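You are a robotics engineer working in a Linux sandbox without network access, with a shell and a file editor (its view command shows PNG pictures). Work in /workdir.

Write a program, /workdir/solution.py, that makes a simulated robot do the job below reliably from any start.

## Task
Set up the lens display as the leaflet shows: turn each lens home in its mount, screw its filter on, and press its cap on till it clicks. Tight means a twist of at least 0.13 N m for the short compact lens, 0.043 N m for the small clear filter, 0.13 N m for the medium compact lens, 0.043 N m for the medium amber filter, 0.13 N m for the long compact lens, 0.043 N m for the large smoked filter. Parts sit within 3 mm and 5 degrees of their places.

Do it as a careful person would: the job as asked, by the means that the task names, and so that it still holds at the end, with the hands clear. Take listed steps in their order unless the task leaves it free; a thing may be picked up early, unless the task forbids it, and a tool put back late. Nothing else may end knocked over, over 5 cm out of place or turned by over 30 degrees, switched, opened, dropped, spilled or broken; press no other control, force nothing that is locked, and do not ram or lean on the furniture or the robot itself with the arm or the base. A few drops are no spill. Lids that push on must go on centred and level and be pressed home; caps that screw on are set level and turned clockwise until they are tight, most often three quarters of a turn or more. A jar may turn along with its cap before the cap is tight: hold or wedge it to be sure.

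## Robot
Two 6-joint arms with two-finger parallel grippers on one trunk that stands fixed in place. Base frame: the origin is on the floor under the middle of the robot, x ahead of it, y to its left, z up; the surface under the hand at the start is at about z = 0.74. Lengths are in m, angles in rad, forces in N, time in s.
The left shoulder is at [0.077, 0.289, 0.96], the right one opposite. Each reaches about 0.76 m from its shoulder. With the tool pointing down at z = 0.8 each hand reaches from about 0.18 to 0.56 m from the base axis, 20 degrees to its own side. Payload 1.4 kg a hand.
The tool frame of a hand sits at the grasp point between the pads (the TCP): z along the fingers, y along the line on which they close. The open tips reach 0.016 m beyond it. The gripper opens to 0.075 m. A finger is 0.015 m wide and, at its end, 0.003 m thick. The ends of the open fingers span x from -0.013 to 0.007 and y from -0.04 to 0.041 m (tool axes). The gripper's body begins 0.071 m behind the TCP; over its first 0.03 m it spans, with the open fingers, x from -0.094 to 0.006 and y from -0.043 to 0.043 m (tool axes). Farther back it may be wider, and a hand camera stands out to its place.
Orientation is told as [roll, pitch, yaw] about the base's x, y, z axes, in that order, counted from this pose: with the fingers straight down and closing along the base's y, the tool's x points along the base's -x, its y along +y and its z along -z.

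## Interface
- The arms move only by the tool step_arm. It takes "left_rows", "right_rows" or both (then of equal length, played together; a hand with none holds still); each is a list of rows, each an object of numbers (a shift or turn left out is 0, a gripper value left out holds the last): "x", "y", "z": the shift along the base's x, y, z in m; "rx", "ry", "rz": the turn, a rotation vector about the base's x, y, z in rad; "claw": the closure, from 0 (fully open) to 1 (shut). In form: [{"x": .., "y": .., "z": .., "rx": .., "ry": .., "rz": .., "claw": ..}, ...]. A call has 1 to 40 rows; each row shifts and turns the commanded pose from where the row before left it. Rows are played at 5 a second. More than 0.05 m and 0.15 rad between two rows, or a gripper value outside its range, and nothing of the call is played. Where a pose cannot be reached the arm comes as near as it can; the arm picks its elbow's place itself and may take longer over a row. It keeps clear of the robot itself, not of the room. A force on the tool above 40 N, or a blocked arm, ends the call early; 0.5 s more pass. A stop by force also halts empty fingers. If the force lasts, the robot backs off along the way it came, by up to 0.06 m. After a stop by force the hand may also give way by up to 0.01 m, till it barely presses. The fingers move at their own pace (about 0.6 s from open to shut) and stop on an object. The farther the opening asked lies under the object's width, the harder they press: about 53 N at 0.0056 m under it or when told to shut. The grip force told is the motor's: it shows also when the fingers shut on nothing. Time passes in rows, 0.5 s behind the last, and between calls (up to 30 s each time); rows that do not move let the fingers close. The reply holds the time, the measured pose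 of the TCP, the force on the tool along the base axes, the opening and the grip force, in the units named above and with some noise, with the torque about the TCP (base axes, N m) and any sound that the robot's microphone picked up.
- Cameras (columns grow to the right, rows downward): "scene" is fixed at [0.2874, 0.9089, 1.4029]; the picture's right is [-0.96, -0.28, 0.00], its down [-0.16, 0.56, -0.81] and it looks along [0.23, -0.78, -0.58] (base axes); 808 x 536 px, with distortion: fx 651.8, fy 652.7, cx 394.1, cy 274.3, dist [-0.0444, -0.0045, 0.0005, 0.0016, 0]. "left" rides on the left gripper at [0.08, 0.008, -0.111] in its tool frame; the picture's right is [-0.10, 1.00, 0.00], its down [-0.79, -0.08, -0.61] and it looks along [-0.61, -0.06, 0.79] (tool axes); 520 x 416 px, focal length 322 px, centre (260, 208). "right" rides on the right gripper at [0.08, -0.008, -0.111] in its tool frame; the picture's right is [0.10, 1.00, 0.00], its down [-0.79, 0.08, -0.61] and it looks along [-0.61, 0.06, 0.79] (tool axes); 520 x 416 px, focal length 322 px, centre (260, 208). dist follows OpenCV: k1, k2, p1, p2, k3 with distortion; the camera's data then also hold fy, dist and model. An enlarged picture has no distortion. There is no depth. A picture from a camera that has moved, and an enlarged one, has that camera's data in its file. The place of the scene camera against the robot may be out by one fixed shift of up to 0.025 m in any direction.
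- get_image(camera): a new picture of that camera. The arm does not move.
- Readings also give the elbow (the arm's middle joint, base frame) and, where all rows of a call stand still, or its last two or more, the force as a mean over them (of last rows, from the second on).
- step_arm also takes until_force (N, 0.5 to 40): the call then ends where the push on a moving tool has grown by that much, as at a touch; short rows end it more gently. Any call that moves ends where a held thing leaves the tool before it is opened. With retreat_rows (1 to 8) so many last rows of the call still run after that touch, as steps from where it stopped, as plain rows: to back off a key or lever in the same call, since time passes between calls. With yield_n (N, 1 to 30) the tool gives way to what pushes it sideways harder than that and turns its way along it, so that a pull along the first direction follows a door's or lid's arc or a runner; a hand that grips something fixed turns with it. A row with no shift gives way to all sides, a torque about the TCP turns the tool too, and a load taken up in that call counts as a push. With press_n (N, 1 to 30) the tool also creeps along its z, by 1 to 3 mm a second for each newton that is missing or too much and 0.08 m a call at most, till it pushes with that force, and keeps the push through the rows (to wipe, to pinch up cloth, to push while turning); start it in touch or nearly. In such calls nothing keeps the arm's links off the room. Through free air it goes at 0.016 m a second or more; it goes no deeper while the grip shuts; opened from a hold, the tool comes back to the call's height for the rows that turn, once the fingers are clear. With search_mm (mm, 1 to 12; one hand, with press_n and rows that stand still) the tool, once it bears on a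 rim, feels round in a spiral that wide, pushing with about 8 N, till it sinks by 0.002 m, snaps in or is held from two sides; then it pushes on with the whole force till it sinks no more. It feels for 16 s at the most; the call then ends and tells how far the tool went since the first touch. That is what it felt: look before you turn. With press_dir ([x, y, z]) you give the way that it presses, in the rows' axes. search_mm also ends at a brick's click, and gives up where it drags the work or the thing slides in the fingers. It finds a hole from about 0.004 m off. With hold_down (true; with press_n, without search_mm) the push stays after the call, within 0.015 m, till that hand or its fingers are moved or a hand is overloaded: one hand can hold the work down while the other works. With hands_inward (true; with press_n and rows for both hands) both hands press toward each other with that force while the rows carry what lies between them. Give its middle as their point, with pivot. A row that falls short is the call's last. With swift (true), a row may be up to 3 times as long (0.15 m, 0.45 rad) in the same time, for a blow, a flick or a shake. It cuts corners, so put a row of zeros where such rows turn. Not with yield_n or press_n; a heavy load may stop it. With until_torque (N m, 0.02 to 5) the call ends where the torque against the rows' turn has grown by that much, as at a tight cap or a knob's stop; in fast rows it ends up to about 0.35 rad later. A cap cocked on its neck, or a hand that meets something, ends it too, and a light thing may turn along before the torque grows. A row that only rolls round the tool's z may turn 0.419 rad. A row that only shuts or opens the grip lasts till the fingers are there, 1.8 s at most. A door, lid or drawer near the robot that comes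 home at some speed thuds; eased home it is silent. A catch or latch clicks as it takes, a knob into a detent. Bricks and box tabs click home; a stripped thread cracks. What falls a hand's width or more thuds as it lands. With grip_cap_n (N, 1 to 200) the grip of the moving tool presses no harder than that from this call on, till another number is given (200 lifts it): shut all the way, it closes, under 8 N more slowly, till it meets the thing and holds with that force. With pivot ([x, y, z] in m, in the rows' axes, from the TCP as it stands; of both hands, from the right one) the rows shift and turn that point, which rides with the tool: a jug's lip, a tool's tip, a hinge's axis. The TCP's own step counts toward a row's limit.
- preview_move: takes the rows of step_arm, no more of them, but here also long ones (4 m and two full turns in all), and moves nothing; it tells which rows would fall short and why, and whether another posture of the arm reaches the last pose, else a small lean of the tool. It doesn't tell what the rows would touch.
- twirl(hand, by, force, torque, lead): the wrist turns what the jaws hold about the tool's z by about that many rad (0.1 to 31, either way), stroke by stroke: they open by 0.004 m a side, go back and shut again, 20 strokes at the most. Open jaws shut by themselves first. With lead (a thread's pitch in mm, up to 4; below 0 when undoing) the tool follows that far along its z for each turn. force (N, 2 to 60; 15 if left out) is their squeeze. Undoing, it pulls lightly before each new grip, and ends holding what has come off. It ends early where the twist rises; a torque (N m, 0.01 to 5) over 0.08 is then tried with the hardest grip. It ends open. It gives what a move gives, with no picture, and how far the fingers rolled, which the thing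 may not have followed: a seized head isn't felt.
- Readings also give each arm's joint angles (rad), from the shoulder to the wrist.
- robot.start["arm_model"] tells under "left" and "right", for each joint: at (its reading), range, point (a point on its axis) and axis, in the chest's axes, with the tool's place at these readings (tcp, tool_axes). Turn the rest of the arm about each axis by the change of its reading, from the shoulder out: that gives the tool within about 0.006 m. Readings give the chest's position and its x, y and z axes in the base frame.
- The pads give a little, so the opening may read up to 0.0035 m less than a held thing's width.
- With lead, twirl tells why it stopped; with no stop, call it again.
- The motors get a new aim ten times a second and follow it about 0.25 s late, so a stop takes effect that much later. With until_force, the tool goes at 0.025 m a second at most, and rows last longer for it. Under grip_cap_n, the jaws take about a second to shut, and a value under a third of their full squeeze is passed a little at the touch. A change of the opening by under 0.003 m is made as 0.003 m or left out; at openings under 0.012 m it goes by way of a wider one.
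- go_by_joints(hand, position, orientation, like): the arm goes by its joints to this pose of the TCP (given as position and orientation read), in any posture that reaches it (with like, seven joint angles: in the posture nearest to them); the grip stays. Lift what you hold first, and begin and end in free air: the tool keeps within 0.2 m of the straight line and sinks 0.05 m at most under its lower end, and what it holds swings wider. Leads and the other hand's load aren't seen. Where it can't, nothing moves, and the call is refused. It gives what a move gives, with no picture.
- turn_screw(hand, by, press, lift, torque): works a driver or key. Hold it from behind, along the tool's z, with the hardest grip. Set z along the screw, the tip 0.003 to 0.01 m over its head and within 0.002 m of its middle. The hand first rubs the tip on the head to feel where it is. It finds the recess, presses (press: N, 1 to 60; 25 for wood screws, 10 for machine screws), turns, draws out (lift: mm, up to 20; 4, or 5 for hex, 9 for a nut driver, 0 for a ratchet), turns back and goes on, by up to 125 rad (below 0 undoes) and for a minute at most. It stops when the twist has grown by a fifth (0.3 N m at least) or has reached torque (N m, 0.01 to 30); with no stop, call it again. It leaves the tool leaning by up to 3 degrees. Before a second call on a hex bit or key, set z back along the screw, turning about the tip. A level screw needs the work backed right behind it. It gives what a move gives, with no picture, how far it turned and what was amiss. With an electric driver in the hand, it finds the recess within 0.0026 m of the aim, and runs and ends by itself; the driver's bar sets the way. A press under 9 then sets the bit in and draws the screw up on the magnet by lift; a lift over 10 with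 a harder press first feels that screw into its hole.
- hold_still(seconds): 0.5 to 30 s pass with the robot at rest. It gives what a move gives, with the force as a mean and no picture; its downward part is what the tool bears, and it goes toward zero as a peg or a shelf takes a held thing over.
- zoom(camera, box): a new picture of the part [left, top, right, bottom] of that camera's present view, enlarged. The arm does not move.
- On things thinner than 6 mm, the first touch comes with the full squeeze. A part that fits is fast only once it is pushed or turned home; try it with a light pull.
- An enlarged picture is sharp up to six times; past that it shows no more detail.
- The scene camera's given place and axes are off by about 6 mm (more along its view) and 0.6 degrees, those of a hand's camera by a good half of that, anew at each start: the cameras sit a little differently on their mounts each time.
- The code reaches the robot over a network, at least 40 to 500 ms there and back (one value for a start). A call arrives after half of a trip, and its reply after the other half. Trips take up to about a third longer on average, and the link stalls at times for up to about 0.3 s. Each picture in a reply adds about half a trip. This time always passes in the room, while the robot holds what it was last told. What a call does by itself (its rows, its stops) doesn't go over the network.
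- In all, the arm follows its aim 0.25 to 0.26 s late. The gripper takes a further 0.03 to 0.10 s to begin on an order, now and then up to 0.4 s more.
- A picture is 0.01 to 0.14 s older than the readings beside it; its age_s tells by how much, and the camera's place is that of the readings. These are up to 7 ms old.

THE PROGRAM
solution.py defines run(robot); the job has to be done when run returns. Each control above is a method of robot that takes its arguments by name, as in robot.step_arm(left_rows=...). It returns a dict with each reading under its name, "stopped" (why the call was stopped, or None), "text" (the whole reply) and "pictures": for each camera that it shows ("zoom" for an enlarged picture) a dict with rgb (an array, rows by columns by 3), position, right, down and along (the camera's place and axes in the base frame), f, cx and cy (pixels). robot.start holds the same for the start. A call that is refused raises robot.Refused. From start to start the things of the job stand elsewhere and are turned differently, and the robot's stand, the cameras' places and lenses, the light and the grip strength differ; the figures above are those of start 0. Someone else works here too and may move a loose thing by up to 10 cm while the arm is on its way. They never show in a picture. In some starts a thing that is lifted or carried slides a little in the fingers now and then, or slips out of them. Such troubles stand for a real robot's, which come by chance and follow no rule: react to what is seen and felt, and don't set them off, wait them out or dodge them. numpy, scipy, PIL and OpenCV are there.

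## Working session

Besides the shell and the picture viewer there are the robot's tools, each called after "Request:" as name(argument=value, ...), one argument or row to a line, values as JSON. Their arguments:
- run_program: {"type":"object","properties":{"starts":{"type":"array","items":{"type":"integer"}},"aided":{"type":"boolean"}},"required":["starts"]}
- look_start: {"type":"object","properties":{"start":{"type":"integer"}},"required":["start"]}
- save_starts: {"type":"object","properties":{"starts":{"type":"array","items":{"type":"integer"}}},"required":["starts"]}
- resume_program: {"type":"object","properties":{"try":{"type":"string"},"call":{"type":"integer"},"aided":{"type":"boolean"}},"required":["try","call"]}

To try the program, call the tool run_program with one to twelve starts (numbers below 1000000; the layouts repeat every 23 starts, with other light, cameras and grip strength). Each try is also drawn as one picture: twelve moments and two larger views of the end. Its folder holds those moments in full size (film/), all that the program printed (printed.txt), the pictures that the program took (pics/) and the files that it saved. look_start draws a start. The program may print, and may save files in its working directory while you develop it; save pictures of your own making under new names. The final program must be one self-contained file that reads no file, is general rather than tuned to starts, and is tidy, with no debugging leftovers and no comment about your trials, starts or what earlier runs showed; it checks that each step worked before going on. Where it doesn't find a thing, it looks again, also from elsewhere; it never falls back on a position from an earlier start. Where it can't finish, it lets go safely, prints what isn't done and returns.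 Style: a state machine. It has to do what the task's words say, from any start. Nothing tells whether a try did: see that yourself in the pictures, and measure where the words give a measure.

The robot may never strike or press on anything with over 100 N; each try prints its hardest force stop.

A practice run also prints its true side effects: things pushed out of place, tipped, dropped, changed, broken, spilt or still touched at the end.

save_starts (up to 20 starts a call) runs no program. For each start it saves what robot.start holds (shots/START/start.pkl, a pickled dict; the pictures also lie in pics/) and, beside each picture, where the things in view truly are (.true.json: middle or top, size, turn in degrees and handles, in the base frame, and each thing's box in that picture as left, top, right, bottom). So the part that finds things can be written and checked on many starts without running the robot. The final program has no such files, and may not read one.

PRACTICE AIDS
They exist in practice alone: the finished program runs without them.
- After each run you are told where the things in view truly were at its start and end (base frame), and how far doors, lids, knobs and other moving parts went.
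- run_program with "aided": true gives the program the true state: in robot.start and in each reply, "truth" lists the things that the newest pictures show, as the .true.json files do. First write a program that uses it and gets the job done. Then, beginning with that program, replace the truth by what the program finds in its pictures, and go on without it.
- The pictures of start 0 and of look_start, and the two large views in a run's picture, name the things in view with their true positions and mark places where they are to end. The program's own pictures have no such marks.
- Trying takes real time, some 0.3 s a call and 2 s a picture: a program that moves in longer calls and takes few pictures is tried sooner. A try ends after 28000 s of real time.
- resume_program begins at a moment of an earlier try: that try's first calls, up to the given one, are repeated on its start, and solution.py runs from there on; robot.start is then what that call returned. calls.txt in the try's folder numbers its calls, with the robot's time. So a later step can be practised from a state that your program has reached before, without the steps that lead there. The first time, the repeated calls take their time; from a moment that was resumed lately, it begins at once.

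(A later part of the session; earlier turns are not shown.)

```bash
cd /workdir/src; cat p7_*.py
```

```text
# ---------------------------------------------------------------------------------------------------------------
# The job, as a state machine
# ---------------------------------------------------------------------------------------------------------------

LOOKOUTS = {"left": ((0.3, 0.05), (-0.5, 0.05), (-0.65, 0.5), (-0.1, 0.5), (0.45, 0.5)),
            "right": ((-0.2, 0.0), (0.3, 0.0), (0.0, 0.35), (0.6, 0.35))}
SWEEPS = {"left": np.linspace(-0.7, 1.15, 6), "right": np.linspace(0.75, -0.7, 5)}
RAIL_VIEWS = ((0.28, -0.2, 0.9), (0.3, 0.4, 0.0), (0.33, 0.1, 0.4), (0.28, -0.2, -0.9))
FINGER_BOX = [110, 110, 410, 350]
FINE = (0.003, 0.002, 0.001, 0.0007)
SETBACKS, WELL_SEATED = 10, 0.72
TURNING_GRIP, CARRYING_GRIP = 20, 32
FIRM_TWIST = 0.22
HELD_FORCES, FINGERTIP_FORCES, SNAPS = (7, 10, 13), (10, 14, 18, 22), ("snap", "click")
SEEK = np.array([[0, 0, 0], [0, 0, 0], [-1, 0, 0], [1, 0, 0], [0, 0, 0], [0, 1, 0], [0, -1, 0], [-1.6, 0, 0]]) * 0.0016


def lookout(hand, heading, lean):
    return Pose(SHOULDER[hand] + turn(UP, heading) @ [0.24, 0, 0.02], tool_axes(heading, lean))


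def levelled(pose):
    return Pose([*pose.p[:2], TABLE], turn(UP, math.atan2(pose.R[1, 0], pose.R[0, 0])))


def merit(fit):
    return fit.share() ** 2 * math.sqrt(fit.count())


def between_pads(hold):
    """The pose of a part in the tool's frame once the pads have centred and squared it."""
    pivot = hold @ (UP * -(hold.p @ hold.axis))
    hold = hold.turned(swing(hold.axis, unit(hold.axis * [1, 0, 1])), about=pivot)
    return Pose(hold.p * [1, 0, 1], hold.R)


def rail_sights(rail, pictures):
    """What `calibrate_joints` needs, from those of the pictures that show all three mounts."""
    for arm, q, picture in pictures:
        view = arm.view_of(picture, q, OPEN)
        found = find_rail(view, rail)
        if found and found[1] == rail.colours:
            fit = fit_pose([view], rail, found[0].pose, FINE[1:], (0.05, 0.05, 0.05, 0.2, 0.2, 0.2))
            if min(fit.count(colour) for colour in rail.colours) > 20:
                covariance = 4 * np.linalg.inv(fit.information + np.eye(6)) + np.diag(np.repeat([0.001, 0.003], 3) ** 2)
                yield arm, q, arm.pose_at(q).inverse() @ fit.pose, covariance


class Job:
    """Each state is a method that does one step, checks it, and gives the next state."""

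    def __init__(self, robot):
        self.robot = robot
        self.arms = [Arm(robot, hand) for hand in SIDE]
        self.rail, self.parts = make_things()
        self.waiting = list(self.parts)
        self.arm = self.part = self.move = self.clutter = None
        self.pictures, self.failures = [], []
        self.setbacks = self.moves = self.tries = 0
        self.display_lost = self.stuck = False

    def run(self):
        """Steps through the states; a step that fails leads to `recover`."""
        state = self.survey
        while state:
            try:
                state = state()
            except (Trouble, self.robot.Refused) as trouble:
                print(f"{self.part.name if self.part else 'looking round'}: {trouble}")
                self.setbacks += 1
                state = self.recover if self.setbacks < SETBACKS + 5 else None
        undone = [part.name for part in self.parts if not part.done]
        print("Not done: " + ", ".join(undone) if undone else "The lens display is set up.")

    # What is known

    def placed(self):
        """The parts whose places are known, brought up to date."""
        for part in self.parts:
            if part.seated and isinstance(part, Disc):
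                part.pose = part.seat()
        if self.arm and self.arm.held and not self.arm.held.seated:
            self.arm.held.pose = self.arm.pose @ self.arm.hold
        return [part for part in self.parts if part.pose is not None]

    def things(self):
        """All that the hand has to keep clear of."""
        known = [thing for thing in (self.rail, *self.placed())
                 if thing.pose is not None and thing is not self.arm.held]
        return [*known, self.clutter] if self.clutter else known

    def free(self):
        """The spots of bare table that nothing has come to since."""
        spots = self.clutter.spots
        return spots[np.all([thing.distance(spots + UP * 0.01) > 0.055 for thing in self.things()], 0)]

    def seat_shape(self):
        """The thing that shows where the part's seat is: its lens once that is mounted, else the rail."""
        return self.part.lens() if self.part.lens().seated else self.rail

    def covers(self, shape):
        """The things that may hide the shape's edges."""
        others = [part for part in self.placed()
                  if part is not shape and not (isinstance(shape, Lens) and part in shape.riders())]
        if isinstance(shape, Lens) and shape.lifted:
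            others.append(Bore(self.rail.mount(shape.colour)))
        return others

    def survey_views(self):
        return [arm.view_of(picture, q, OPEN) for arm, q, picture in self.pictures]

    # Moving and looking

    def use(self, arm):
        """Makes this arm the working one, with the other out of its way."""
        if arm is not self.arm:
            self.arm, = (other for other in self.arms if other is not arm)
            self.park()
            self.arm = arm

    def nearest_arm(self, point):
        return min(self.arms, key=lambda arm: length(point - SHOULDER[arm.hand]))

    def park(self):
        self.go(lookout(self.arm.hand, -0.85 * SIDE[self.arm.hand], 0), OPEN)

    def go(self, tool, gap=None):
        self.arm.travel(tool, [*ROOM, *self.things()], gap)

    def view_from_afar(self, point, distance, lean=0.1, sideways=0.0):
        """Goes where the camera shows the point; tells whether the arm can."""
        tool = vantage(self.arm, point, self.things(), distance, lean, sideways)
        if tool is not None:
            self.go(tool, None if self.arm.held else OPEN)
        return tool is not None

    def keep_picture(self):
        """Takes a picture that is put to use once the arm is calibrated."""
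        self.arm.rest()
        self.pictures.append((self.arm, self.arm.q, self.arm.picture()))

    def scene_view(self):
        self.park()
        height, width = self.robot.start["pictures"]["scene"]["rgb"].shape[:2]
        picture = self.robot.zoom(camera="scene", box=[0, 0, width, height])["pictures"]["zoom"]
        return View(picture, camera_of(picture), white_of(picture["rgb"]))

    def views_all_round(self):
        for arm in sorted(self.arms, key=lambda arm: arm is not self.arm):
            self.use(arm)
            for lean, headings in ((-0.2, SWEEPS[arm.hand]), (0.4, SWEEPS[arm.hand][::-1])):
                for heading in headings:
                    self.go(lookout(arm.hand, heading, lean), OPEN)
                    yield arm.look()
        yield self.scene_view()

    def search(self, views, wanted):
        """Gives the wanted parts the poses at which the views show them best, and the others of them none."""
        for part in wanted:
            part.pose = None
        for kind in (Lens, Disc):
            sought, others, found = [part for part in wanted if isinstance(part, kind)], self.placed(), []
            for view in views if sought else ():
                if kind is Lens:
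                    fits = [(lens, match_lens(view, lens, pixel, others))
                            for lens in sought for pixel in band_pixels(view, lens, self.rail, others)]
                    found += [(lens, fit) for lens, fit in fits if lens.matches(fit)]
                else:
                    loose = [part for part in self.parts if isinstance(part, Disc) and part not in others]
                    found += [(disc, fit) for disc, fit in find_discs(view, loose, others) if disc in sought
                              and min(length(fit.pose.p - self.rail.mount(c).p) for c in self.rail.colours) > 0.025]
            for part, fit in sorted(found, key=lambda item: -merit(item[1])):
                if part.pose is None and all(other.distance(fit.pose.p) > 0.005 for other in self.placed()):
                    part.pose = fit.pose

    def look_over(self, place):
        """Looks for the part round this place, from two sides; tells whether it is there.

        A lens that stands on its face hides its band from above, so it is also sought by its outline.
        """
        part, last_seen = self.part, self.part.pose
        place = np.minimum(place, [np.inf, np.inf, TABLE + 0.04])
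        self.use(self.nearest_arm(place))
        for wish in ((0.22, 0.1, 0.0), (0.3, 0.2, 0.6)):
            if self.view_from_afar(place, *wish):
                view = self.arm.look(place + spokes(8) * 0.13)
                self.search([view], [part])
                if part.pose is not None:
                    return True
                if isinstance(part, Lens) and last_seen is not None and last_seen.axis[2] < -0.9:
                    if self.confirm(view, part, last_seen, 0.025):
                        return True
        return False

    def match(self, view, shape, guess, reach, spread, tilts=(np.zeros(3),)):
        """The best fit of the shape within about `reach` of the guess, which may also be tilted in these ways."""
        others, ray = self.covers(shape), unit(guess.p - view.camera.p)
        depths = (0, -0.008, 0.008, -0.016, 0.016)[:1 if reach < 0.01 else 3 if len(tilts) > 1 else 5]
        starts = [slide(view, shape, guess.shifted(ray * depth).turned(tilt), reach, others)[1]
                  for depth in depths for tilt in tilts]
        return max((fit_pose([view], shape, start, FINE, spread, others, guess) for start in starts),
                   key=lambda fit: fit.strength)

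    def confirm(self, view, part, pose, reach):
        """Corrects the pose of a loose part if the view shows it near this one; tells whether it does."""
        guess = squared(pose)
        tilt = 0.02 if isinstance(part, Disc) and guess.axis[2] == 1 else 0.15
        fit = self.match(view, part, guess, reach, np.array([0.012, 0.012, 0.012, tilt, tilt, 0.15]))
        if part.matches(fit):
            part.pose = fit.pose
        return part.matches(fit)

    def sight(self, part, reach):
        """Looks at a loose part from close by and corrects its pose; tells whether it is there."""
        return self.confirm(self.arm.look(part.pose @ part.hull(), reach + 0.006), part, part.pose, reach)

    def view_seat(self, margin):
        """An enlarged view of the lens that the part belongs on, or of its bare mount."""
        lens = self.part.lens()
        points = (lens.pose if lens.seated else lens.seat()) @ (lens.hull() * [1.2, 1.2, 1])
        if not lens.seated:
            points = points[points[:, 2] < TABLE + 0.03]
        return self.arm.look(np.concatenate([points, self.part.seat() @ (SPOKES * self.part.radius)]), margin)

    def match_seat(self, view, reach):
        shape, give = self.seat_shape(), 0.008 if reach > 0.01 else 0.002
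        return self.match(view, shape, shape.pose, reach, np.array([give, give, give, 0.01, 0.01, 0.02]))

    def sight_seat(self, reach, least=0.0):
        """Corrects the place of the display from a close look at the part's seat; tells whether that is there."""
        shape, lens = self.seat_shape(), self.part.lens()
        fit = self.match_seat(self.view_seat(reach + 0.004), reach)
        if not shape.matches(fit) or fit.share() < least:
            return False
        near = shape.pose.inverse() @ (lens.pose.p if lens.seated else self.rail.mount(lens.colour).p)
        shift = fit.pose @ near - shape.pose @ near
        for thing in (self.rail, *(part for part in self.parts if part.seated)):
            thing.pose = thing.pose.shifted(shift)
        return True

    def close_in(self, goal):
        """Goes to goal(), a pose near the seat, and looks again till a look hardly changes where the seat is."""
        for _ in range(4):
            before = self.part.seat().p
            self.arm.line(goal(), pace=0.008)
            if not (self.sight_seat(0.004) or self.sight_seat(0.025)):
                raise Trouble("its seat does not show from close by")
            if length(self.part.seat().p - before) < 0.004:
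                return

    def sight_held(self):
        """Corrects the pose of the part in the hand, which may have slid or swivelled on the pads."""
        arm, part = self.arm, self.part
        self.check_hold()
        axes = np.kron(np.eye(2), arm.pose.R)
        for reach, give, swivels in ((0.005, 0.002, (0, -3, 3)), (0.028, 0.015, (0, -4, 4, -12, 12, -24, 24))):
            guess = arm.pose @ arm.hold
            view = arm.look(guess @ part.hull(), reach + 0.003)
            spread = axes @ np.diag(np.square([give, 0.0005, give, 0.01, 20 * give, 0.01])) @ axes.T
            fit = self.match(view, part, guess, reach, spread, np.outer(swivels, arm.pose.R[:, 1]) * DEG)
            if part.matches(fit):
                arm.hold = arm.pose.inverse() @ fit.pose
                return True
        return False

    def sits(self):
        """Whether the part shows on its seat: a lens true in its mount, a disc in the outline of its lens."""
        part, shares = self.part, []
        if isinstance(part, Lens):
            return self.sight_seat(0.02, WELL_SEATED)
        if not self.sight_seat(0.02):
            return False
        view = self.view_seat(0.008)
        for part.seated, part.pose in ((False, None), (True, part.seat())):
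            shares.append(self.match_seat(view, 0.003).share())
        return shares[1] > shares[0]

    # Holding a part

    def gripped(self):
        """How much wider than the part the thing between the fingers is."""
        return self.arm.gap - 2 * self.part.radius

    def holds(self):
        return -0.0045 < self.gripped() < 0.003

    def check_hold(self):
        if not self.holds():
            raise Trouble("it is not in the fingers")

    def release(self):
        arm = self.arm
        arm.press(wrench(), rows=1)
        arm.set_gap(opening(self.part))
        arm.held, self.part.lifted = None, False
        arm.line(arm.pose.shifted(arm.pose.axis * -BACK_OFF + UP * 0.01))

    def putting(self, tools):
        return handling(self.arm, self.part, tools, apart_from(self.things(), self.part))

    def can_put(self, place):
        """Whether the hand, turned as little as may be, can put the held part in this place."""
        return np.isfinite(self.putting(self.arm.placing(place)[None])[0])

    def tool_at(self, place):
        """The easiest tool pose that puts the held part in this place."""
        tools = place @ Pose(R=turn(UP, HEADINGS)) @ self.arm.hold.inverse()
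        cost = self.putting(tools)
        if not np.isfinite(cost.min()):
            raise Trouble("the way it sits in the hand, it can't be put there")
        return tools[cost.argmin()]

    def beside(self, tool, shifts, room):
        """The pose shifted by these lengths away from the camera, where the arm and the held part have the room."""
< truncated lines 317-409 >
...   self.keep_picture()
                if lean < 0.1:
                    fingers.append(arm.picture(FINGER_BOX))
            arm.white = np.median([white_of(picture["rgb"]) for owner, _, picture in self.pictures if owner is arm], 0)
            calibrate_camera(arm, fingers)
        return self.calibrate

    def calibrate(self):
        """Finds the rail, calibrates both arms on it, and then finds the parts in the pictures taken so far."""
        rail = self.rail
        found = [find_rail(view, rail) for view in self.survey_views()]
        found = [item for item in found if item] or [find_rail(self.scene_view(), rail)]
        if found[0] is None:
            raise Trouble("the rail is not to be seen")
        fit, rail.colours = max(found, key=lambda item: item[0].count())
        rail.pose = levelled(fit.pose)
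        for arm in reversed(self.arms):
            self.use(arm)
            for wish in RAIL_VIEWS:
                if self.view_from_afar(rail.pose.p, *wish):
                    self.keep_picture()
        calibrate_joints(self.arms, rail, list(rail_sights(rail, self.pictures)))
        views = self.survey_views()
        self.clutter = Clutter(views)
        self.search(views, self.parts)
        return self.next_part

    def find_display(self):
        """Looks for the rail, which is not where it was, and moves what is known of it and its lenses there."""
        rail = self.rail
        self.use(self.nearest_arm(rail.pose.p))
        nearby = (self.arm.look() for wish in RAIL_VIEWS if self.view_from_afar(rail.pose.p, *wish))
        for view in itertools.chain(nearby, self.views_all_round()):
            found = find_rail(view, Rail())
            if found:
                rail.pose, rail.colours = levelled(found[0].pose), found[1]
                for lens in self.parts[:3]:
                    if lens.seated:
                        lens.pose = lens.seat()
                break
        self.display_lost = False
        return self.find

    # States: fetching a part

    def next_part(self):
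        """Turns to the next part whose base is ready for it."""
        while self.waiting:
            self.part, self.failures, self.stuck = self.waiting.pop(0), [], False
            self.setbacks = self.moves = self.tries = 0
            if isinstance(self.part, Lens):
                return self.find
            if self.part.base.done:
                return self.find if self.part.pose is None else self.plan
        self.part = None
        return self.finish

    def find(self):
        """Looks for the part where it was last seen, and failing that all round.

        If that is in vain too, the places of all loose parts are worked out anew, as a wrong one may mask it.
        """
        part, views = self.part, []
        if part.pose is not None and self.look_over(part.middle):
            return self.plan
        for view in self.views_all_round():
            views.append(view)
            self.search([view], [part])
            if part.pose is not None and self.look_over(part.middle):
                return self.plan
        self.search(views, [loose for loose in self.parts if not loose.seated])
        self.setbacks += 1
        raise Trouble("it is not to be seen")

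    def plan(self):
        """Chooses the arm and the grip, and whether the part has to be set down on the way."""
        part = self.part
        self.moves += 1
        if self.moves > 30:
            self.setbacks = max(self.setbacks, SETBACKS)
            raise Trouble("it gets no nearer to its seat")
        self.move = plan_move(self.arms, part, self.free(), self.things(), self.failures)
        lying = isinstance(part, Lens) and abs(part.pose.axis[2]) < 0.3
        if lying and not self.stuck and (self.move is None or far_out(part) and self.move.cost > 9):
            return self.roll
        if self.move is None:
            part.pose, place = None, part.middle
            self.look_over(place)
            raise Trouble("no arm can take it where it is")
        return self.pick

    def roll(self):
        """Rolls a lens that can't be gripped where it lies a little way, under the fingertips."""
        lens = self.part
        self.use(self.nearest_arm(lens.middle))
        arm = self.arm
        tool, _ = plan_roll(arm, lens, self.things())
        above = tool.shifted(tool.axis * -0.02 + UP * 0.03)
        self.go(above, 0.05)
        if not self.sight(lens, 0.025):
            return self.find
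        tool, way = plan_roll(arm, lens, self.things())
        arm.set_gap(0.004)
        arm.line(tool.shifted(UP * 0.012))
        arm.settle(tool.shifted(UP * 0.008), 0.003, 0.005)
        arm.lower(tool, 2.5)
        arm.line(arm.pose.shifted(way), pace=0.003, load=arm.load)
        arm.line(arm.pose.shifted(UP * 0.04), pace=0.008)
        start, lens.pose = lens.middle, lens.pose.shifted(way / 2)
        self.go(above, 0.05)
        if not self.sight(lens, 0.025):
            return self.find
        self.stuck = (lens.middle - start) @ unit(way) < 0.2 * length(way)
        return self.plan

    def pick(self):
        """Takes the part as planned, after a look from above and one from between the fingers.

        If the fingers hide too much of a lens, the first look stands.
        """
        self.use(self.move.arm)
        arm, part, planned = self.arm, self.part, squared(self.part.pose)
        tool = planned @ self.move.grip
        self.go(tool.shifted(tool.axis * -BACK_OFF), opening(part))
        if not self.sight(part, 0.025):
            self.failures.append(tool)
            return self.find

        def grasp():
            return Pose(part.pose.p, rot(swing(planned.axis, squared(part.pose).axis)) @ planned.R) @ self.move.grip

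        change, tool = tool.gap_to(grasp()), grasp()
        out_of_reach = any(arm.within_reach(tool) != arm.joints(tool))
        if length(change[:3]) > 0.02 or length(change[3:]) > 10 * DEG or out_of_reach:
            return self.plan
        arm.line(tool.shifted(tool.axis * -0.035))
        arm.settle(tool.shifted(tool.axis * -0.035), 0.003, 0.005)
        arm.line(tool.shifted(UP * 0.003), pace=0.008)
        seen = self.sight(part, 0.006) or self.sight(part, 0.02)
        if not seen and isinstance(part, Disc):
            raise Trouble("it is not between the fingers")
        arm.settle(grasp(), *((0.0015, 0.0008) if isinstance(part, Disc) else (0.002, 0.002)))
        arm.set_gap(0, CARRYING_GRIP)
        self.check_hold()
        arm.held, arm.hold = part, between_pads(arm.pose.inverse() @ grasp() @ self.move.grip.inverse())
        part.lifted, part.turned = True, 0
        arm.line(arm.pose.shifted(UP * HOVER), pace=0.008)
        self.check_hold()
        return self.insert if self.move.place is None else self.carry

    def carry(self):
        """Takes the held part over its place on the table."""
        self.go(self.tool_at(self.move.place).shifted(UP * HOVER))
        self.sight_held()
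        return self.set_down if self.can_put(self.move.place) else self.put_aside

    def set_down(self):
        """Lowers the held part till the table bears it, and lets go."""
        arm, part, place = self.arm, self.part, self.move.place
        arm.line(arm.placing(place).shifted(UP * 0.012))
        arm.lower(arm.placing(place).shifted(UP * 0.003), 2)
        self.check_hold()
        part.pose = pointing((arm.pose @ arm.hold).p, place.axis)
        self.release()
        if self.setbacks >= SETBACKS:
            return self.next_part
        return self.find_display if self.display_lost else self.plan

    # States: fitting a part

    def insert(self):
        """Lowers the part into its seat. After a miss it aims a little to one side, then to another."""
        arm, part = self.arm, self.part
        self.hover()
        if not self.sight_held():
            raise Trouble("it is not to be seen in the hand")
        if (arm.hold.inverse() @ Fingers(arm.gap).points())[:, 2].min() < 0.0005 - part.height:
            raise Trouble("it sits too deep between the fingers")
        if not self.can_put(part.seat()):
            self.hover()
        aside = turn(UP, math.atan2(*(arm.pose.R @ -arm.mount.p)[1::-1])) @ SEEK[self.tries % len(SEEK)]
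        foot, rim = UP * -part.height, aside + UP * (part.slack + part.entry)
        arm.line(self.over_seat(rim + UP * 0.028))
        self.check_hold()
        if not self.sight_seat(0.025):
            self.display_lost = True
            raise Trouble("its seat is not to be seen")
        self.tries += 1
        self.close_in(lambda: self.over_seat(rim + UP * 0.009))
        tool = arm.placing(part.seat())
        arm.line(tool.shifted(rim + UP * 0.003), pace=0.003)
        arm.settle(tool.shifted(rim + UP * 0.002), 0.0007, 0.0015, arm.hold @ foot)
        arm.sound = None
        arm.lower(tool.shifted(aside + UP * part.slack), 4)
        self.check_hold()
        miss = arm.pose @ arm.hold @ foot - part.seat() @ foot - UP * part.slack
        if arm.sound not in SNAPS and not (-0.0045 < miss[2] < part.proud and length(miss[:2]) < 0.0035):
            return self.withdraw
        part.pose, part.seated = part.seat(), True
        if isinstance(part, Cap):
            return self.press_on
        self.release()
        return self.tighten

    def withdraw(self):
        """Lifts a part that has missed its seat."""
        self.arm.line(self.arm.pose.shifted(UP * 0.025), pace=0.005)
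        if self.tries % 4 == 0:
            raise Trouble("it does not go into its seat")
        return self.insert

    def tighten(self):
        """Turns the part, stroke by stroke, to a firm stop that a short second stroke bears out."""
        part, grips = self.part, self.approach()
        limit, was_firm = part.turned + part.most_turn, False
        while part.turned < limit:
            grips = grips.shifted(UP * self.regrip(grips[0]))
            passed, firm = self.stroke(grips[:5] if was_firm else grips)
            part.turned += max(passed - 4 * firm, 0) * STROKE_STEP
            if firm and was_firm:
                if part.turned < part.least_turn:
                    raise Trouble("it sticks before it is home")
                part.done = True
                self.release()
                return self.next_part
            was_firm = firm
            self.shift_grip(grips[passed::-1])
        self.setbacks, part.turned = self.setbacks + 1, 0
        raise Trouble("it does not come tight")

    def press_on(self):
        """Presses the cap on while it is still held."""
        self.press_cap(HELD_FORCES)
        self.release()
        self.part.done = self.arm.sound in SNAPS
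        return self.next_part if self.part.done else self.inspect

    def centre(self):
        """Sets a loose cap true on its filter by shutting the fingers on both together, from two sides."""
        grips = self.approach()[:19].shifted(UP * -self.part.rise)
        self.arm.sound = None
        self.regrip(grips[0])
        self.shift_grip(grips)
        self.regrip(grips[-1])
        self.release()
        return self.push_home

    def push_home(self):
        """Presses on the middle of the cap with the fingertips."""
        arm, cap = self.arm, self.part
        tool = Pose(cap.pose.p - arm.pose.R @ [0.004, 0, Fingers.TIP], arm.pose.R)
        arm.set_gap(0.014)
        arm.line(tool.shifted(UP * 0.012))
        arm.settle(tool.shifted(UP * 0.009), 0.002, 0.002)
        arm.lower(tool.shifted(UP * 0.003), 4)
        if arm.pose.p[2] > tool.p[2] - 0.005:
            self.press_cap(FINGERTIP_FORCES)
        arm.line(arm.pose.shifted(UP * 0.03), pace=0.008)
        if arm.sound not in SNAPS:
            raise Trouble("it does not click")
        cap.done = True
        return self.next_part

    # States: getting out of trouble, and the end

    def recover(self):
        """Frees the hand after a setback and goes on from what is then to be seen; gives a part up after many."""
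        arm, part = self.arm, self.part
        if part is None:
            return self.survey if self.waiting and self.setbacks < 3 else None
        self.failures.append(arm.pose)
        self.stuck = False
        if arm.held and not part.seated and self.holds():
            arm.line(arm.pose.shifted(UP * 0.03))
            return self.put_aside if self.setbacks < SETBACKS + 2 else self.let_go
        self.placed()
        self.release()
        if self.setbacks >= SETBACKS:
            return self.next_part
        near_seat = self.tries > 0 if part.pose is None else length(part.pose.p - part.seat().p) < 0.07
        return self.inspect if near_seat else self.find

    def put_aside(self):
        """Takes the held part to an easy place nearby, going by the planned grip if the one seen allows none."""
        arm, part, spots = self.arm, self.part, self.free()
        if not len(spots):
            return self.let_go
        axes = [UP, *spokes(8)] if isinstance(part, Lens) else [UP]
        places = resting(part, spots[np.argsort(length(spots - arm.pose.p))[:24]], axes)
        for arm.hold in (arm.hold, self.move.grip.inverse()):
            tools = places[:, None] @ Pose(R=turn(UP, HEADINGS)) @ arm.hold.inverse()
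            cost = handling(arm, part, tools, self.things())
            cost += (3 * length(places.p - arm.pose.p) - 3 * DETOUR * places.axis[:, 2])[:, None]
            if np.isfinite(cost.min()):
                place, heading = np.unravel_index(cost.argmin(), cost.shape)
                self.move.place = places[place]
                self.go(tools[place, heading].shifted(UP * HOVER))
                return self.set_down
        return self.let_go

    def let_go(self):
        """Lowers the held part onto whatever is under it and opens the fingers."""
        arm, height = self.arm, math.inf
        while height - arm.pose.p[2] > 0.015:
            height = arm.pose.p[2]
            arm.lower(arm.pose, 2)
        self.placed()
        self.release()
        return self.next_part if self.setbacks >= SETBACKS else self.find

    def inspect(self):
        """Looks whether the part is on its seat, rests awry on it, or is gone.

        One that will not turn or click is now and then taken off to be put on anew, unless it has begun to engage.
        """
        part, anew = self.part, self.setbacks % 3 == 2
        self.use(self.nearest_arm(part.seat().p))
        part.pose, part.seated = part.seat(), True
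        there = self.view_from_afar(part.pose.p - UP * 0.02, 0.2, 0.35) and self.sits()
        if (there or not anew) if part.turned else (there and not anew):
            return self.centre if isinstance(part, Cap) else self.tighten
        part.seated = False
        return self.plan if not part.turned and (there or self.sight(part, 0.02)) else self.find

    def finish(self):
        """Takes the hand clear of the display."""
        self.park()
        return None


def run(robot):
    Job(robot).run()
```

```bash
cd /workdir/src; sed -n 312,412p p7_*.py; cat p6_*.py
```

```text
            raise Trouble("the way it sits in the hand, it can't be put there")
        return tools[cost.argmin()]

    def beside(self, tool, shifts, room):
        """The pose shifted by these lengths away from the camera, where the arm and the held part have the room."""
        arm, things, shifts = self.arm, self.things(), np.array(shifts)
        tools = tool.shifted(np.outer(shifts, unit((tool.R @ -arm.mount.p) * [1, 1, 0])))
        clear = arm.clearances(tools, arm.gap, things, arm.hold @ arm.held.hull())[0].min(-1)
        cost = strain(arm, tools, arm.gap, things)
        return tools[(shifts == 0) | (cost < cost[shifts == 0] + 0.6) & (clear > room)]

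    def hover(self):
        """Carries the part above its seat and, if there is room, beyond it, so that it shows clear of the seat."""
        self.go(self.beside(self.tool_at(self.part.seat()).shifted(UP * HOVER), (0.035, 0.02, 0), 0.015)[0])

    def over_seat(self, offset):
        """The tool pose that has the held part this far off its seat, or one beside it that shows the seat better."""
        arm, part, shape = self.arm, self.part, self.seat_shape()
        tools = self.beside(arm.placing(part.seat()).shifted(offset), np.array([0, 1, -1, 2, -2, 3, -3]) * 0.008, 0.006)
        others, counts = self.covers(shape), []
        for tool in tools:
            view, part.pose = arm.outlook(arm.joints(tool)), tool @ arm.hold
            eye = shape.pose.inverse() @ view.camera.p
            seen = [edges.seen_in(view, shape.pose, others)[0] for edges in shape.edges(eye)]
            counts.append((length((shape.pose @ np.concatenate(seen) - part.seat().p)[:, :2]) < 0.04).sum())
        return tools[np.argmax(np.array(counts) >= 0.7 * max(counts))]

    # Working on a seated part

    def approach(self):
        """Brings the open fingers round the seated part; gives the grips for a stroke on it."""
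        part = self.part
        arm, grips = plan_stroke(self.arms, part, self.things())
        self.use(arm)
        tool = Pose(part.pose.p) @ grips[0]
        self.go(tool.shifted(tool.axis * -BACK_OFF), opening(part))
        if not self.sight_seat(0.02, 0.6):
            raise Trouble("it is not to be seen on its seat")
        self.close_in(lambda: (Pose(part.pose.p) @ grips[0]).shifted(UP * 0.006))
        return grips

    def regrip(self, grip):
        """Closes the fingers on the seated part; gives by how much they had to be raised to get it alone."""
        arm, part, raised = self.arm, self.part, 0
        for _ in range(4):
            arm.settle((Pose(part.pose.p) @ grip).shifted(UP * raised), 0.0018, 0.001)
            arm.set_gap(0, TURNING_GRIP)
            if -0.003 < self.gripped() < 0.0008:
                return raised
            raised += 0.0015 * np.sign(self.gripped())
            arm.set_gap(opening(part))
        raise Trouble("the fingers do not get a hold of it on its seat")

    def stroke(self, grips):
        """Turns the part through the grips; gives how many it passed and whether it met a firm stop.

        Where the twist rises the hand goes on by two grips: only at a firm stop does the twist last.
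        """
        arm, push = self.arm, wrench(UP * -3.5)
        path, last, passed, firm = Pose(self.part.pose.p) @ grips, len(grips.p) - 1, 0, False
        arm.press(push)
        while passed < last and not firm:
            arm.follow(path[passed + 1:], push, until_torque=self.part.twist)
            passed = max(passed, length(path.gap_to(arm.pose)[:, 3:]).argmin())
            if passed < last:
                arm.follow(path[passed + 1:passed + 3], push)
                passed = min(passed + 2, last)
            firm = arm.twist > FIRM_TWIST
        return passed, firm

    def shift_grip(self, grips):
        """Opens the fingers and takes them round the part through the grips."""
        self.arm.press(wrench(), rows=1)
        self.arm.set_gap(opening(self.part))
        self.arm.follow((Pose(self.part.pose.p) @ grips[(len(grips.p) - 1) % 2::2]).shifted(UP * 0.001))

    def press_cap(self, forces):
        """Presses harder step by step till the cap is heard to snap in, and once more to be sure that it is home."""
        arm, place = self.arm, self.arm.pose
        for force in forces:
            snapped = arm.sound in SNAPS
            if arm.press(wrench(UP * -force), at=place) or snapped:
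                break
        arm.press(wrench(), rows=2)

    # States: getting to know the table

    def survey(self):
        """Has each hand look the table over and calibrates its camera on its own fingers."""
        for arm in self.arms:
            arm.sync()
        self.pictures = []
        for arm in self.arms:
            self.use(arm)
            fingers = []
            for heading, lean in LOOKOUTS[arm.hand]:
                self.go(lookout(arm.hand, heading, lean), OPEN)
                self.keep_picture()
                if lean < 0.1:
                    fingers.append(arm.picture(FINGER_BOX))
            arm.white = np.median([white_of(picture["rgb"]) for owner, _, picture in self.pictures if owner is arm], 0)


# ---------------------------------------------------------------------------------------------------------------
# Choosing the arm, the grasp and the way
# ---------------------------------------------------------------------------------------------------------------

HEADINGS = np.arange(36) * 10 * DEG
BACK_OFF, HOVER = 0.045, 0.05
DETOUR = 1.0
STROKE_STEP = 5 * DEG


def upright(pose):
    return pose.axis[2] > math.cos(30 * DEG)


def squared(pose):
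    """The pose of a round part without its turn about its own axis, and level if it nearly is."""
    return pointing(pose.p, UP if pose.axis[2] > math.cos(7 * DEG) else pose.axis)


def opening(part):
    return min(2 * part.radius + 0.02, OPEN)


def strain(arm, tools, gap, things, least_bend=0.3):
    """How awkward each tool pose is for the arm: 0 is easy, infinite will not do."""
    q = arm.joints(tools)
    room = np.minimum(q - JOINT_LOW, JOINT_HIGH - q)
    cost = (lack(room[..., [0, 1, 3, 4]].min(-1), 0.05, 0.3) + lack(room[..., 5], 0.08, 0.4)
            + 1.5 * lack(room[..., 2], least_bend, 0.8) + 0.1 * q[..., 5] ** 2 + 0.2 * (q[..., 4] - math.pi / 2) ** 2)
    usable, obstacles = np.isfinite(cost), [*ROOM, *things]
    fingers, body = arm.clearances(tools[usable], gap, obstacles)
    cost[usable] += sum(thing.penalty(*distances) for thing, *distances in zip(obstacles, fingers.T, body.T))
    return cost


def handling(arm, part, tools, things):
    """The strain of taking or releasing the part with these tool poses, with the ways there and away."""
    cost = strain(arm, tools, opening(part), things)
    usable = np.isfinite(cost)
    for way in (tools[usable].axis * -BACK_OFF, UP * HOVER):
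        cost[usable] += 0.3 * strain(arm, tools[usable].shifted(way), opening(part), things, least_bend=0.15)
    return cost


class Grips:
    """Ways to hold a part: pairs of lean and depth, each at any heading."""

    def __init__(self, part, leans, depths, cost):
        self.part, (leans, depths) = part, grid(leans * DEG, depths)
        self.poses = part.grip(HEADINGS, leans[:, None], depths[:, None])
        self.leans, self.depths, self.cost = leans, depths, cost(leans, depths)

    def costs(self, arm, places, things, wanted=True):
        """The cost for each place of the part, each grip and each heading; only for the wanted grips."""
        wanted = np.broadcast_to(wanted, self.leans.shape)
        tools = Pose(places.p[..., None, None, :], places.R[..., None, None, :, :]) @ self.poses[wanted]
        cost = np.full(places.p.shape[:-1] + self.poses.p.shape[:-1], np.inf)
        if wanted.any():
            cost[..., wanted, :] = handling(arm, self.part, tools, things)
        return cost


def grips_from_above(part):
    if isinstance(part, Disc):
        return Grips(part, np.arange(0, 46, 5), [part.bite], lambda lean, depth: 1.5 * lean ** 2)
    return Grips(part, np.arange(0, 67, 4), [part.bite, 0.009, 0.008],
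                 lambda lean, depth: lean ** 2 + 100 * (part.bite - depth) + (depth < 0.009))


def grips_from_aside(lens):
    return Grips(lens, np.arange(-140, 141, 10), lens.height * np.array([0.3, 0.5, 0.7]),
                 lambda lean, depth: 20 * (depth / lens.height - 0.5) ** 2)


class Move:
    """Take the part with this arm and grip and put it in this place on the table; with no place, on its seat."""

    def __init__(self, cost, arm, grip, place):
        self.cost, self.arm, self.grip, self.place = cost, arm, grip, place


def resting(part, spots, axes):
    """Poses of the part on the table, with its middle over each of the spots and its axis each of these ways."""
    poses = [pointing((spot + axis * part.height / 2) * [1, 1, 0] + UP * part.resting_height(axis), axis)
             for spot in spots for axis in axes]
    return Pose([pose.p for pose in poses], [pose.R for pose in poses])


def apart_from(things, part):
    """The things, without the part and what it is to sit on."""
    stack = [part]
    while isinstance(stack[-1].base, Part):
        stack.append(stack[-1].base)
    return [thing for thing in things if thing not in stack]


def plan_move(arms, part, spots, things, failures):
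    """The first move of the easiest way to the seat: straight there, by way of a standing place on the table,
    or, for a lens that points the wrong way, by way of a lying place too. None if there is no way.

    Grasps near the tool poses in `failures` are shunned.
    """
    pose, things = squared(part.pose), [thing for thing in things if thing is not part]
    pose = pose.shifted(UP * max(part.resting_height(pose.axis) - pose.p[2], 0))
    last = grips_from_above(part)
    first = last if upright(pose) or isinstance(part, Disc) else grips_from_aside(part)
    gaps = [(pose @ first.poses).gap_to(failure) for failure in failures]
    shunned = sum((length(gap[..., :3]) < 0.05) & (length(gap[..., 3:]) < 12 * DEG) for gap in gaps)
    take = {arm: first.costs(arm, pose, things) + first.cost[:, None] + shunned for arm in arms}
    usable = {arm: np.isfinite(take[arm].min(-1)) for arm in arms}
    takers = [arm for arm in arms if usable[arm].any()]
    seat = {arm: last.costs(arm, part.seat(), apart_from(things, part), last.leans < 46 * DEG).min(-1) + last.cost
            for arm in arms}
    moves = []

    def consider(arm, onward, places=None):
        cost = take[arm].min(-1) + onward
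        if np.isfinite(cost.min()):
            place, grip = np.unravel_index(cost.argmin(), cost.shape)
            moves.append(Move(cost.min(), arm, first.poses[grip, take[arm][grip].argmin()],
                              None if places is None else places[place]))

    def putting(arm, grips, places, wanted):
        return grips.costs(arm, places, things, wanted).min(-1) + grips.cost + length(places.p - pose.p)[:, None]

    for arm in takers if first is last else ():
        consider(arm, seat[arm][None])
    if not takers or not len(spots) or any(move.cost < 2 * DETOUR for move in moves):
        return min(moves, key=lambda move: move.cost, default=None)

    standing = resting(part, spots, [UP])
    from_standing = DETOUR + length(standing.p - part.seat().p) + np.min(
        [(putting(arm, last, standing, np.isfinite(seat[arm])) + seat[arm]).min(-1) for arm in arms], 0)
    for arm in takers:
        consider(arm, putting(arm, first, standing, usable[arm]) + from_standing[:, None], standing)

    for arm in takers if first is not last and not any(move.cost < 6 * DETOUR for move in moves) else ():
        handy = spots[np.argsort(np.abs(length(spots - SHOULDER[arm.hand]) - 0.48) + 0.2 * length(spots - pose.p))[:4]]
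        lying, raising = resting(part, handy, spokes(8)), np.abs(first.leans) < 61 * DEG
        raised = (putting(arm, first, standing, raising) + from_standing[:, None]).min(0)
        at_lying = putting(arm, first, lying, usable[arm] | raising)
        consider(arm, at_lying + (at_lying + raised).min(-1, keepdims=True) + DETOUR, lying)
    return min(moves, key=lambda move: move.cost, default=None)


def plan_stroke(arms, part, things):
    """The arm and its grips, from start to end, for a long and easy clockwise stroke on the seated part."""
    strokes = []
    for arm, lean in itertools.product(arms, np.arange(0, 46, 5) * DEG):
        headings = arm.heading_to(part.pose.p) + np.arange(22, -23, -1) * STROKE_STEP
        grips = part.grip(headings, lean, part.bite)
        cost = strain(arm, Pose(part.pose.p) @ grips, opening(part), apart_from(things, part), least_bend=0.35)
        for start in range(len(headings) - 1):
            total = np.maximum.accumulate(cost[start:])[1:] + 1.5 / (headings[start] - headings[start + 1:])
            strokes.append((total.min() + 1.5 * lean ** 2, arm, grips[start:start + total.argmin() + 2]))
    cost, arm, grips = min(strokes, key=lambda stroke: stroke[0])
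    if not np.isfinite(cost):
        raise Trouble("no arm can turn it where it sits")
    return arm, grips


def far_out(part):
    return min(length((part.middle - shoulder)[:2]) for shoulder in SHOULDER.values()) > 0.6


def plan_roll(arm, lens, things):
    """The pose of the shut fingers on top of a lying lens, and the level way that rolls it: towards the arm if it
    lies far out, else away from what it lies against.

    The way ends just past the top of the lens: sliding farther down a blocked lens, the fingers would flick it away.
    """
    things = [thing for thing in things if thing is not lens]

    def gain(way):
        if far_out(lens):
            return way @ (SHOULDER[arm.hand] - lens.middle)
        points = lens.pose @ lens.hull() + way * 0.02
        return min(thing.distance(points).min() for thing in (Stand, *things) if not isinstance(thing, Clutter))

    way = max(np.outer([1, -1], unit(np.cross(lens.pose.axis, UP))), key=gain)
    over, along, heading, lean, roll = grid(np.array([30, 20, 10, 0]) * DEG, [-0.012, 0, 0.012], [-0.2, 0, 0.2],
                                            np.arange(0, 91, 5) * DEG, np.array([-90, 0, 90]) * DEG)
    tips = (lens.middle + np.outer(along, lens.pose.axis)
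            + (lens.radius + 0.003) * (np.outer(np.cos(over), UP) - np.outer(np.sin(over), way)))
    R = tool_axes(arm.heading_to(lens.middle) + heading, lean) @ turn(UP, roll)
    tools = Pose(tips - R @ UP * Fingers.TIP, R)
    cost = strain(arm, tools, 0, things) - 3 * over + 20 * np.abs(along) + lean
    if not np.isfinite(cost.min()):
        raise Trouble("it lies out of reach")
    best = cost.argmin()
    return tools[best], way * lens.radius * (math.sin(over[best]) + 0.4)


def vantage(arm, point, things, distance, lean=0.1, sideways=0.0):
    """A tool pose, near the wished one, from which the hand's camera shows the point clear of the fingers."""
    far, leans, turns = grid(distance + np.array([-0.03, 0, 0.03, 0.06, 0.1, 0.15, 0.22]), np.arange(-0.4, 0.95, 0.1),
                             sideways + np.arange(-0.6, 0.61, 0.2))
    R = tool_axes(arm.heading_to(point) + turns, leans)
    tools = Pose(point - R @ [-0.37, 0, 0.93] * far[:, None] - R @ arm.mount.p, R)
    cost = (strain(arm, tools, OPEN, things, least_bend=0.35) + lack(tools.p[:, 2], TABLE + 0.11, TABLE + 0.12)
            + 4 * np.abs(far - distance) + np.abs(leans - lean) + 0.6 * np.abs(turns - sideways))
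    return tools[cost.argmin()] if np.isfinite(cost.min()) else None
```

```bash
cd /workdir/src; cat p5_*.py
```

```text
# ---------------------------------------------------------------------------------------------------------------
# One arm: its corrected readings, its camera and its moves
# ---------------------------------------------------------------------------------------------------------------

class Trouble(Exception):
    """A step did not work; the message says how."""


OPEN = 0.075
STIFFNESS = np.array([80, 80, 80, 10, 10, 10.0])
BACKLASH = np.array([0.17, 0.55, 0.25, 0.3, 0.25, 0.3]) * DEG
MOST_LEAD = BACKLASH + 1.3 * DEG
LIFT = np.array([0, -1, 0.25, 0.75, 0, 0])
BODY = np.concatenate([
    np.stack(grid([-0.088, -0.044, 0], [-0.04, 0, 0.04], [-0.077, -0.098], [0.007]), 1),
    [[0.08, 0, -0.111, 0.022], [0.045, 0, -0.125, 0.014], [0.01, 0, -0.135, 0.014],
     [-0.044, 0, -0.125, 0.036], [-0.044, 0, -0.17, 0.04]]])


def eased(count):
    """Fractions of a move that starts and ends gently."""
    return 0.5 - 0.5 * np.cos(np.arange(1, count + 1) * math.pi / count)


def wrench(force=(0, 0, 0), torque=(0, 0, 0)):
    return np.concatenate([force, torque]).astype(float)


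def wrist_sag(q):
    return np.multiply.outer(0.02 * np.sin(q[..., 1:4].sum(-1)), np.eye(6)[3])


class Arm:
    """Joint angles `q` are as the motors read them; poses are corrected by the calibration."""

    def __init__(self, robot, hand):
        self.robot, self.hand = robot, hand
        self.offsets, self.shift = np.zeros(6), np.zeros(3)
        self.held = self.hold = self.sound = None
        self.note(robot.start)
        self.aim, self.load = self.q, wrench()
        picture = robot.start["pictures"][hand]
        self.mount = forward(hand, self.q).inverse() @ camera_of(picture)
        self.white, self.first_picture = white_of(picture["rgb"]), picture

    # Readings

    def note(self, reply):
        self.reply = reply
        roll, pitch, yaw = reply[self.hand + "_orientation"]
        axes = turn(UP, yaw) @ turn(Y, pitch) @ turn(X, roll) @ FINGERS_DOWN
        self.q = inverse(self.hand, Pose(reply[self.hand + "_position"], axes))
        self.gap, self.twist = reply[self.hand + "_finger_gap"], reply[self.hand + "_wrist_torque"][2]
        for line in reply["text"].splitlines():
            if line.startswith("heard:"):
                self.sound = line.split()[-1]

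    def pose_at(self, q):
        return forward(self.hand, q + self.offsets + wrist_sag(q)).shifted(self.shift)

    def joints(self, pose, reach=math.inf):
        q = inverse(self.hand, pose.shifted(-self.shift), reach)
        return q - self.offsets - wrist_sag(q)

    def within_reach(self, pose):
        return np.clip(self.joints(pose, FULL_REACH), JOINT_LOW, JOINT_HIGH)

    @property
    def pose(self):
        return self.pose_at(self.q)

    def heading_to(self, point):
        return math.atan2(*(point - SHOULDER[self.hand])[1::-1])

    # Pictures

    def view_of(self, picture, q, gap):
        tool = self.pose_at(q)
        return View(picture, tool @ self.mount, self.white, [tool @ s for s in Fingers(gap).screens(0.0012)])

    def outlook(self, q):
        """What the camera would have in view at these joint angles; only the geometry of it holds."""
        return self.view_of(self.first_picture, q, self.gap)

    def rest(self):
        """Waits till the joints have stopped creeping, for a picture is a little older than the readings."""
        for _ in range(5):
            before = self.pose
            self.note(self.robot.hold_still(seconds=0.5))
            if length(self.pose.p - before.p) < 0.0005:
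                return

    def picture(self, box=None):
        if box is None:
            return self.robot.get_image(camera=self.hand)["pictures"][self.hand]
        return self.robot.zoom(camera=self.hand, box=box)["pictures"]["zoom"]

    def look(self, points=None, margin=0.0):
        """A view, enlarged round the points if there are any."""
        self.rest()
        box = None if points is None else box_round(self.outlook(self.q), points, margin)
        return self.view_of(self.picture(box), self.q, self.gap)

    # Commands

    def sync(self):
        """Gives the aim as a whole pose, for the robot's sum of the rows drifts away from it."""
        pose = forward(self.hand, self.aim)
        angles = Rotation.from_matrix(pose.R @ FINGERS_DOWN).as_euler("xyz")
        self.note(self.robot.go_by_joints(hand=self.hand, position=pose.p.tolist(), orientation=angles.tolist(),
                                          like=self.reply[self.hand + "_joint angles"]))
        if self.reply["stopped"]:
            self.aim, self.load = self.q, wrench()

    def send(self, aims, gap=None, **options):
        """Plays joint aims as rows. Gives the reason if the robot stopped early."""
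        aims = np.array([self.aim, *aims])
        poses, rows = forward(self.hand, aims), []
        for step, swings in zip(poses[:-1].gap_to(poses[1:]), np.abs(np.diff(aims, axis=0))):
            count = int(max(length(step[:3]) / 0.049, length(step[3:]) / 0.149, swings.max() / 0.16)) + 1
            rows += [dict(zip(("x", "y", "z", "rx", "ry", "rz"), (step / count).tolist())) for _ in range(count)]
        if gap is not None:
            rows[0]["claw"] = float(np.clip(1 - gap / OPEN, 0, 1))
        for first in range(0, len(rows), 40):
            self.note(self.robot.step_arm(**{self.hand + "_rows": rows[first:first + 40]}, **options))
            if self.reply["stopped"]:
                self.aim, self.load = self.q, wrench()
                return self.reply["stopped"]
        self.aim = aims[-1]
        return None

    def give(self, q, load):
        """How far the soft joints must be led to exert this wrench."""
        return (jacobian(self.hand, q).swapaxes(-1, -2) @ load[..., None])[..., 0] / STIFFNESS

    def play(self, path, load=None, **options):
        """Follows joint angles, leading each joint by its backlash and by what the load needs."""
        load = wrench() if load is None else load
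        if self.held is not None and not self.held.seated:
            load = load + wrench(UP * self.held.weight)
        side = np.clip((self.aim - self.q - self.give(self.q, self.load)) / BACKLASH, -1, 1)
        ramp = np.minimum(np.arange(1, len(path) + 1) / min(3, len(path)), 1)[:, None]
        aims = path + self.give(path, self.load + (load - self.load) * ramp)
        for aim, step in zip(aims, np.diff([self.q, *path], axis=0)):
            side = np.clip(side + step / 0.002, -1, 1)
            aim += BACKLASH * side
        self.load = load
        return self.send(aims, **options)

    def follow(self, poses, load=None, **options):
        return self.play(self.within_reach(poses), load, **options)

    def line(self, goal, pace=0.015, load=None, **options):
        """A straight move of about `pace` metres a row."""
        start = self.pose
        step = start.gap_to(goal)
        count = int(max(length(step[:3]) / pace, length(step[3:]) / 0.07)) + 1
        return self.follow(start.moved(eased(count)[:, None] * step), load, **options)

    def nudge(self, goal, point):
        """One correction towards the goal that leaves alone the joints whose move would hardly matter."""
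        lead, steady = self.aim - self.q, self.give(self.q, self.load)
        error = (self.pose @ Pose(point)).gap_to(goal @ Pose(point))
        error[2] *= 0.7 if error[2] < -0.003 else 1
        weights = np.array([1, 1, 0.7, 0.05, 0.05, 0.02])
        damping = np.array([0.12, 0.08, 0.05, 0.015, 0.015, 0.02]) * (1 if length(error[:3]) < 0.0025 else 0.1)
        J = jacobian(self.hand, self.q)
        J[:3] += np.cross(J[3:].T, self.pose.R @ point).T
        J *= weights[:, None]
        step = np.linalg.solve(J.T @ J + np.diag(damping ** 2), J.T @ (error * weights))
        step *= np.abs(step) * length(J.T) > 0.00025
        way = np.sign(step)
        lead += way * np.clip(BACKLASH - way * (lead - steady), 0, 2 * BACKLASH)
        lead = np.clip(lead, steady - MOST_LEAD, steady + MOST_LEAD)
        count = int(length(error[:3]) / 0.004) + 1
        return self.send([self.q + lead + step * (k + 1) / count for k in range(count)])

    def settle(self, goal, across, height, point=np.zeros(3)):
        """Corrects till this point of the tool rests where the goal has it, within limits that widen if the joints
        keep sticking and slipping. Once there, the joints' lead is taken off, or they would creep on."""
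        resting = False
        for tries in range(30):
            error, slack = goal @ point - self.pose @ point, max(1, tries / 10) * (1.3 if resting else 1)
            there = length(error[:2]) < across * slack and abs(error[2]) < height * math.sqrt(slack)
            if there and (resting or tries > 14):
                return
            if self.press(self.load, rows=1) if there else self.nudge(goal, point):
                raise Trouble("the hand was stopped short of its place")
            resting = there
        if length(goal @ point - self.pose @ point) > 0.005:
            raise Trouble("the hand does not get to its place")

    def lower(self, goal, push):
        """Goes down to the goal and on till something bears the hand, and pushes on that."""
        self.line(goal, pace=0.003)
        for load in (wrench(), wrench(UP * -push)):
            for _ in range(6):
                height = self.pose.p[2]
                self.follow(goal.shifted(np.outer(height - goal.p[2] - np.array([0.0015, 0.003]), UP)), load)
                if height - self.pose.p[2] < 0.0012:
                    break

    def press(self, load, rows=2, at=None):
        """Exerts a wrench where the hand is, or at the given pose."""
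        q = self.q if at is None else self.joints(at)
        before, self.load = self.load, load
        return self.send([q + self.give(q, before + (load - before) * (k + 1) / rows) for k in range(rows)])

    def placing(self, target):
        """The tool pose, nearest to the present one, that gives the held part the target's place and axis."""
        now = self.pose @ self.hold
        return Pose(target.p, rot(swing(now.axis, target.axis)) @ now.R) @ self.hold.inverse()

    def set_gap(self, gap, squeeze=None):
        options = {} if squeeze is None else {"grip_cap_n": squeeze}
        self.send([self.aim], gap, **options)

    # Keeping clear

    def clearances(self, tools, gap, obstacles, carried=None):
        """Least distances of the fingers and of the rest of the hand from each obstacle."""
        thin = Fingers(gap).points() if carried is None else np.concatenate([Fingers(gap).points(), carried])
        fingers, body = tools @ thin, tools @ BODY[:, :3]
        return (np.stack([thing.distance(fingers).min(-1) for thing in obstacles], -1),
                np.stack([(thing.distance(body) - BODY[:, 3]).min(-1) for thing in obstacles], -1))

    def travel(self, goal, obstacles, gap=None):
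        """Goes to a pose by the joints, in as flat an arch as clears the obstacles, and gently with a part in hand."""
        end = self.within_reach(goal)
        s = np.linspace(0, 1, 41)[:, None]
        arch = np.sin(np.minimum(np.minimum(s, 1 - s) / 0.35, 1) * math.pi / 2)
        lifts = np.array([0, 0.05, 0.1, 0.16, 0.24, 0.34, 0.46, 0.6])
        paths = self.q + s * (end - self.q) + lifts[:, None, None] * arch * LIFT
        paths[..., 3] = np.minimum(paths[..., 3], max(JOINT_HIGH[3] - 0.05, self.q[3], end[3]))
        tools = self.pose_at(paths)
        carried = None if self.held is None else self.hold @ self.held.hull()
        clear = np.minimum(*self.clearances(tools, max(self.gap, gap or 0), obstacles, carried))
        from_start, from_end = (length(tools.p[0] - tools.p[0, k])[:, None] for k in (0, -1))
        wanted = np.minimum(0.035, np.minimum(clear[0, 0] + 0.25 * from_start, clear[0, -1] + 0.25 * from_end))
        best = (np.maximum(wanted - 0.003 - clear, 0).max((1, 2)) + 0.01 * lifts).argmin()
        steps = tools[best, :-1].gap_to(tools[best, 1:])
        pace = np.array([0.028, 0.085]) * (1 if self.held is None else 0.5)
        time = np.cumsum([0, *np.maximum(length(steps[:, :3]) / pace[0], length(steps[:, 3:]) / pace[1])])
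        moments = eased(int(time[-1]) + 2) * time[-1]
        if self.play(np.stack([np.interp(moments, time, q) for q in paths[best].T], 1), gap=gap):
            raise Trouble(f"the {self.hand} arm was stopped on its way ({self.reply['stopped']})")
        self.sync()


def box_round(view, points, margin):
    """A box of the picture's shape round the pixels of the points, with a margin in metres."""
    uv = view.project(points)
    low, high = uv.min(0), uv.max(0)
    size = high - low + 2 * margin * view.scale(points.mean(0))
    size = view.size * np.clip((size / view.size).max(), 1 / 6, 1)
    corner = np.clip((low + high - size) / 2, 0, view.size - size)
    return [int(round(value)) for value in (*corner, *(corner + size))]


def calibrate_camera(arm, pictures):
    """Finds where the camera sits, from pictures of the open fingers."""
    fingers = Fingers(OPEN)
    views = [View(picture, arm.mount, arm.white) for picture in pictures]
    guesses = [slide(view, fingers, Pose(arm.mount.axis * depth), 0.008)[1]
               for view in views for depth in (-0.008, 0, 0.008)]
    spread = (0.005, 0.005, 0.005, 0.002, 0.002, 0.002)
    fit = max((fit_pose(views, fingers, guess, (0.002, 0.001, 0.0006), spread, prior=Pose()) for guess in guesses),
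              key=Fit.count)
    if fit.share() < 0.5:
        raise Trouble(f"the {arm.hand} camera does not show the fingers")
    arm.mount = fit.pose.inverse() @ arm.mount


def calibrate_joints(arms, rail, sights):
    """Finds the offsets of the arms' readings, and the rail's place, from sights of the rail in many postures.

    A sight is an arm, its joint readings, the rail's pose in its tool frame and that pose's covariance.
    """
    spread = np.array([*np.array([0.8, 0.6, 0.6, 2, 1.3, 2.2]) * DEG, 0.01, 0.01, 0.01, 0.005, 0.005, 0.005])
    mounts, guess = [arm.mount for arm in arms], rail.pose
    weights = [np.linalg.cholesky(np.linalg.inv(covariance)).T for *_, covariance in sights]

    def errors(x):
        rail.pose = Pose([guess.p[0] + x[-3], guess.p[1] + x[-2], TABLE], turn(UP, x[-1]) @ guess.R)
        parts = []
        for arm, mount, own in zip(arms, mounts, x[:-3].reshape(-1, 12)):
            arm.offsets, arm.shift, arm.mount = own[:6], own[6:9], Pose(R=rot(own[9:])) @ mount
            parts.append(own / spread)
            mine = [(sight, weight) for sight, weight in zip(sights, weights) if sight[0] is arm]
            for (_, q, seen, _), weight in mine:
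                tool = arm.pose_at(q)
                parts.append(weight @ (tool @ Pose(R=rot(own[9:])) @ seen).gap_to(rail.pose))
                parts.append((tool.p - forward(arm.hand, q).p) / (0.008 * math.sqrt(len(mine))))
        return np.concatenate(parts)

    errors(least_squares(errors, np.zeros(12 * len(arms) + 3), loss="soft_l1", f_scale=2, x_scale=0.01).x)
```

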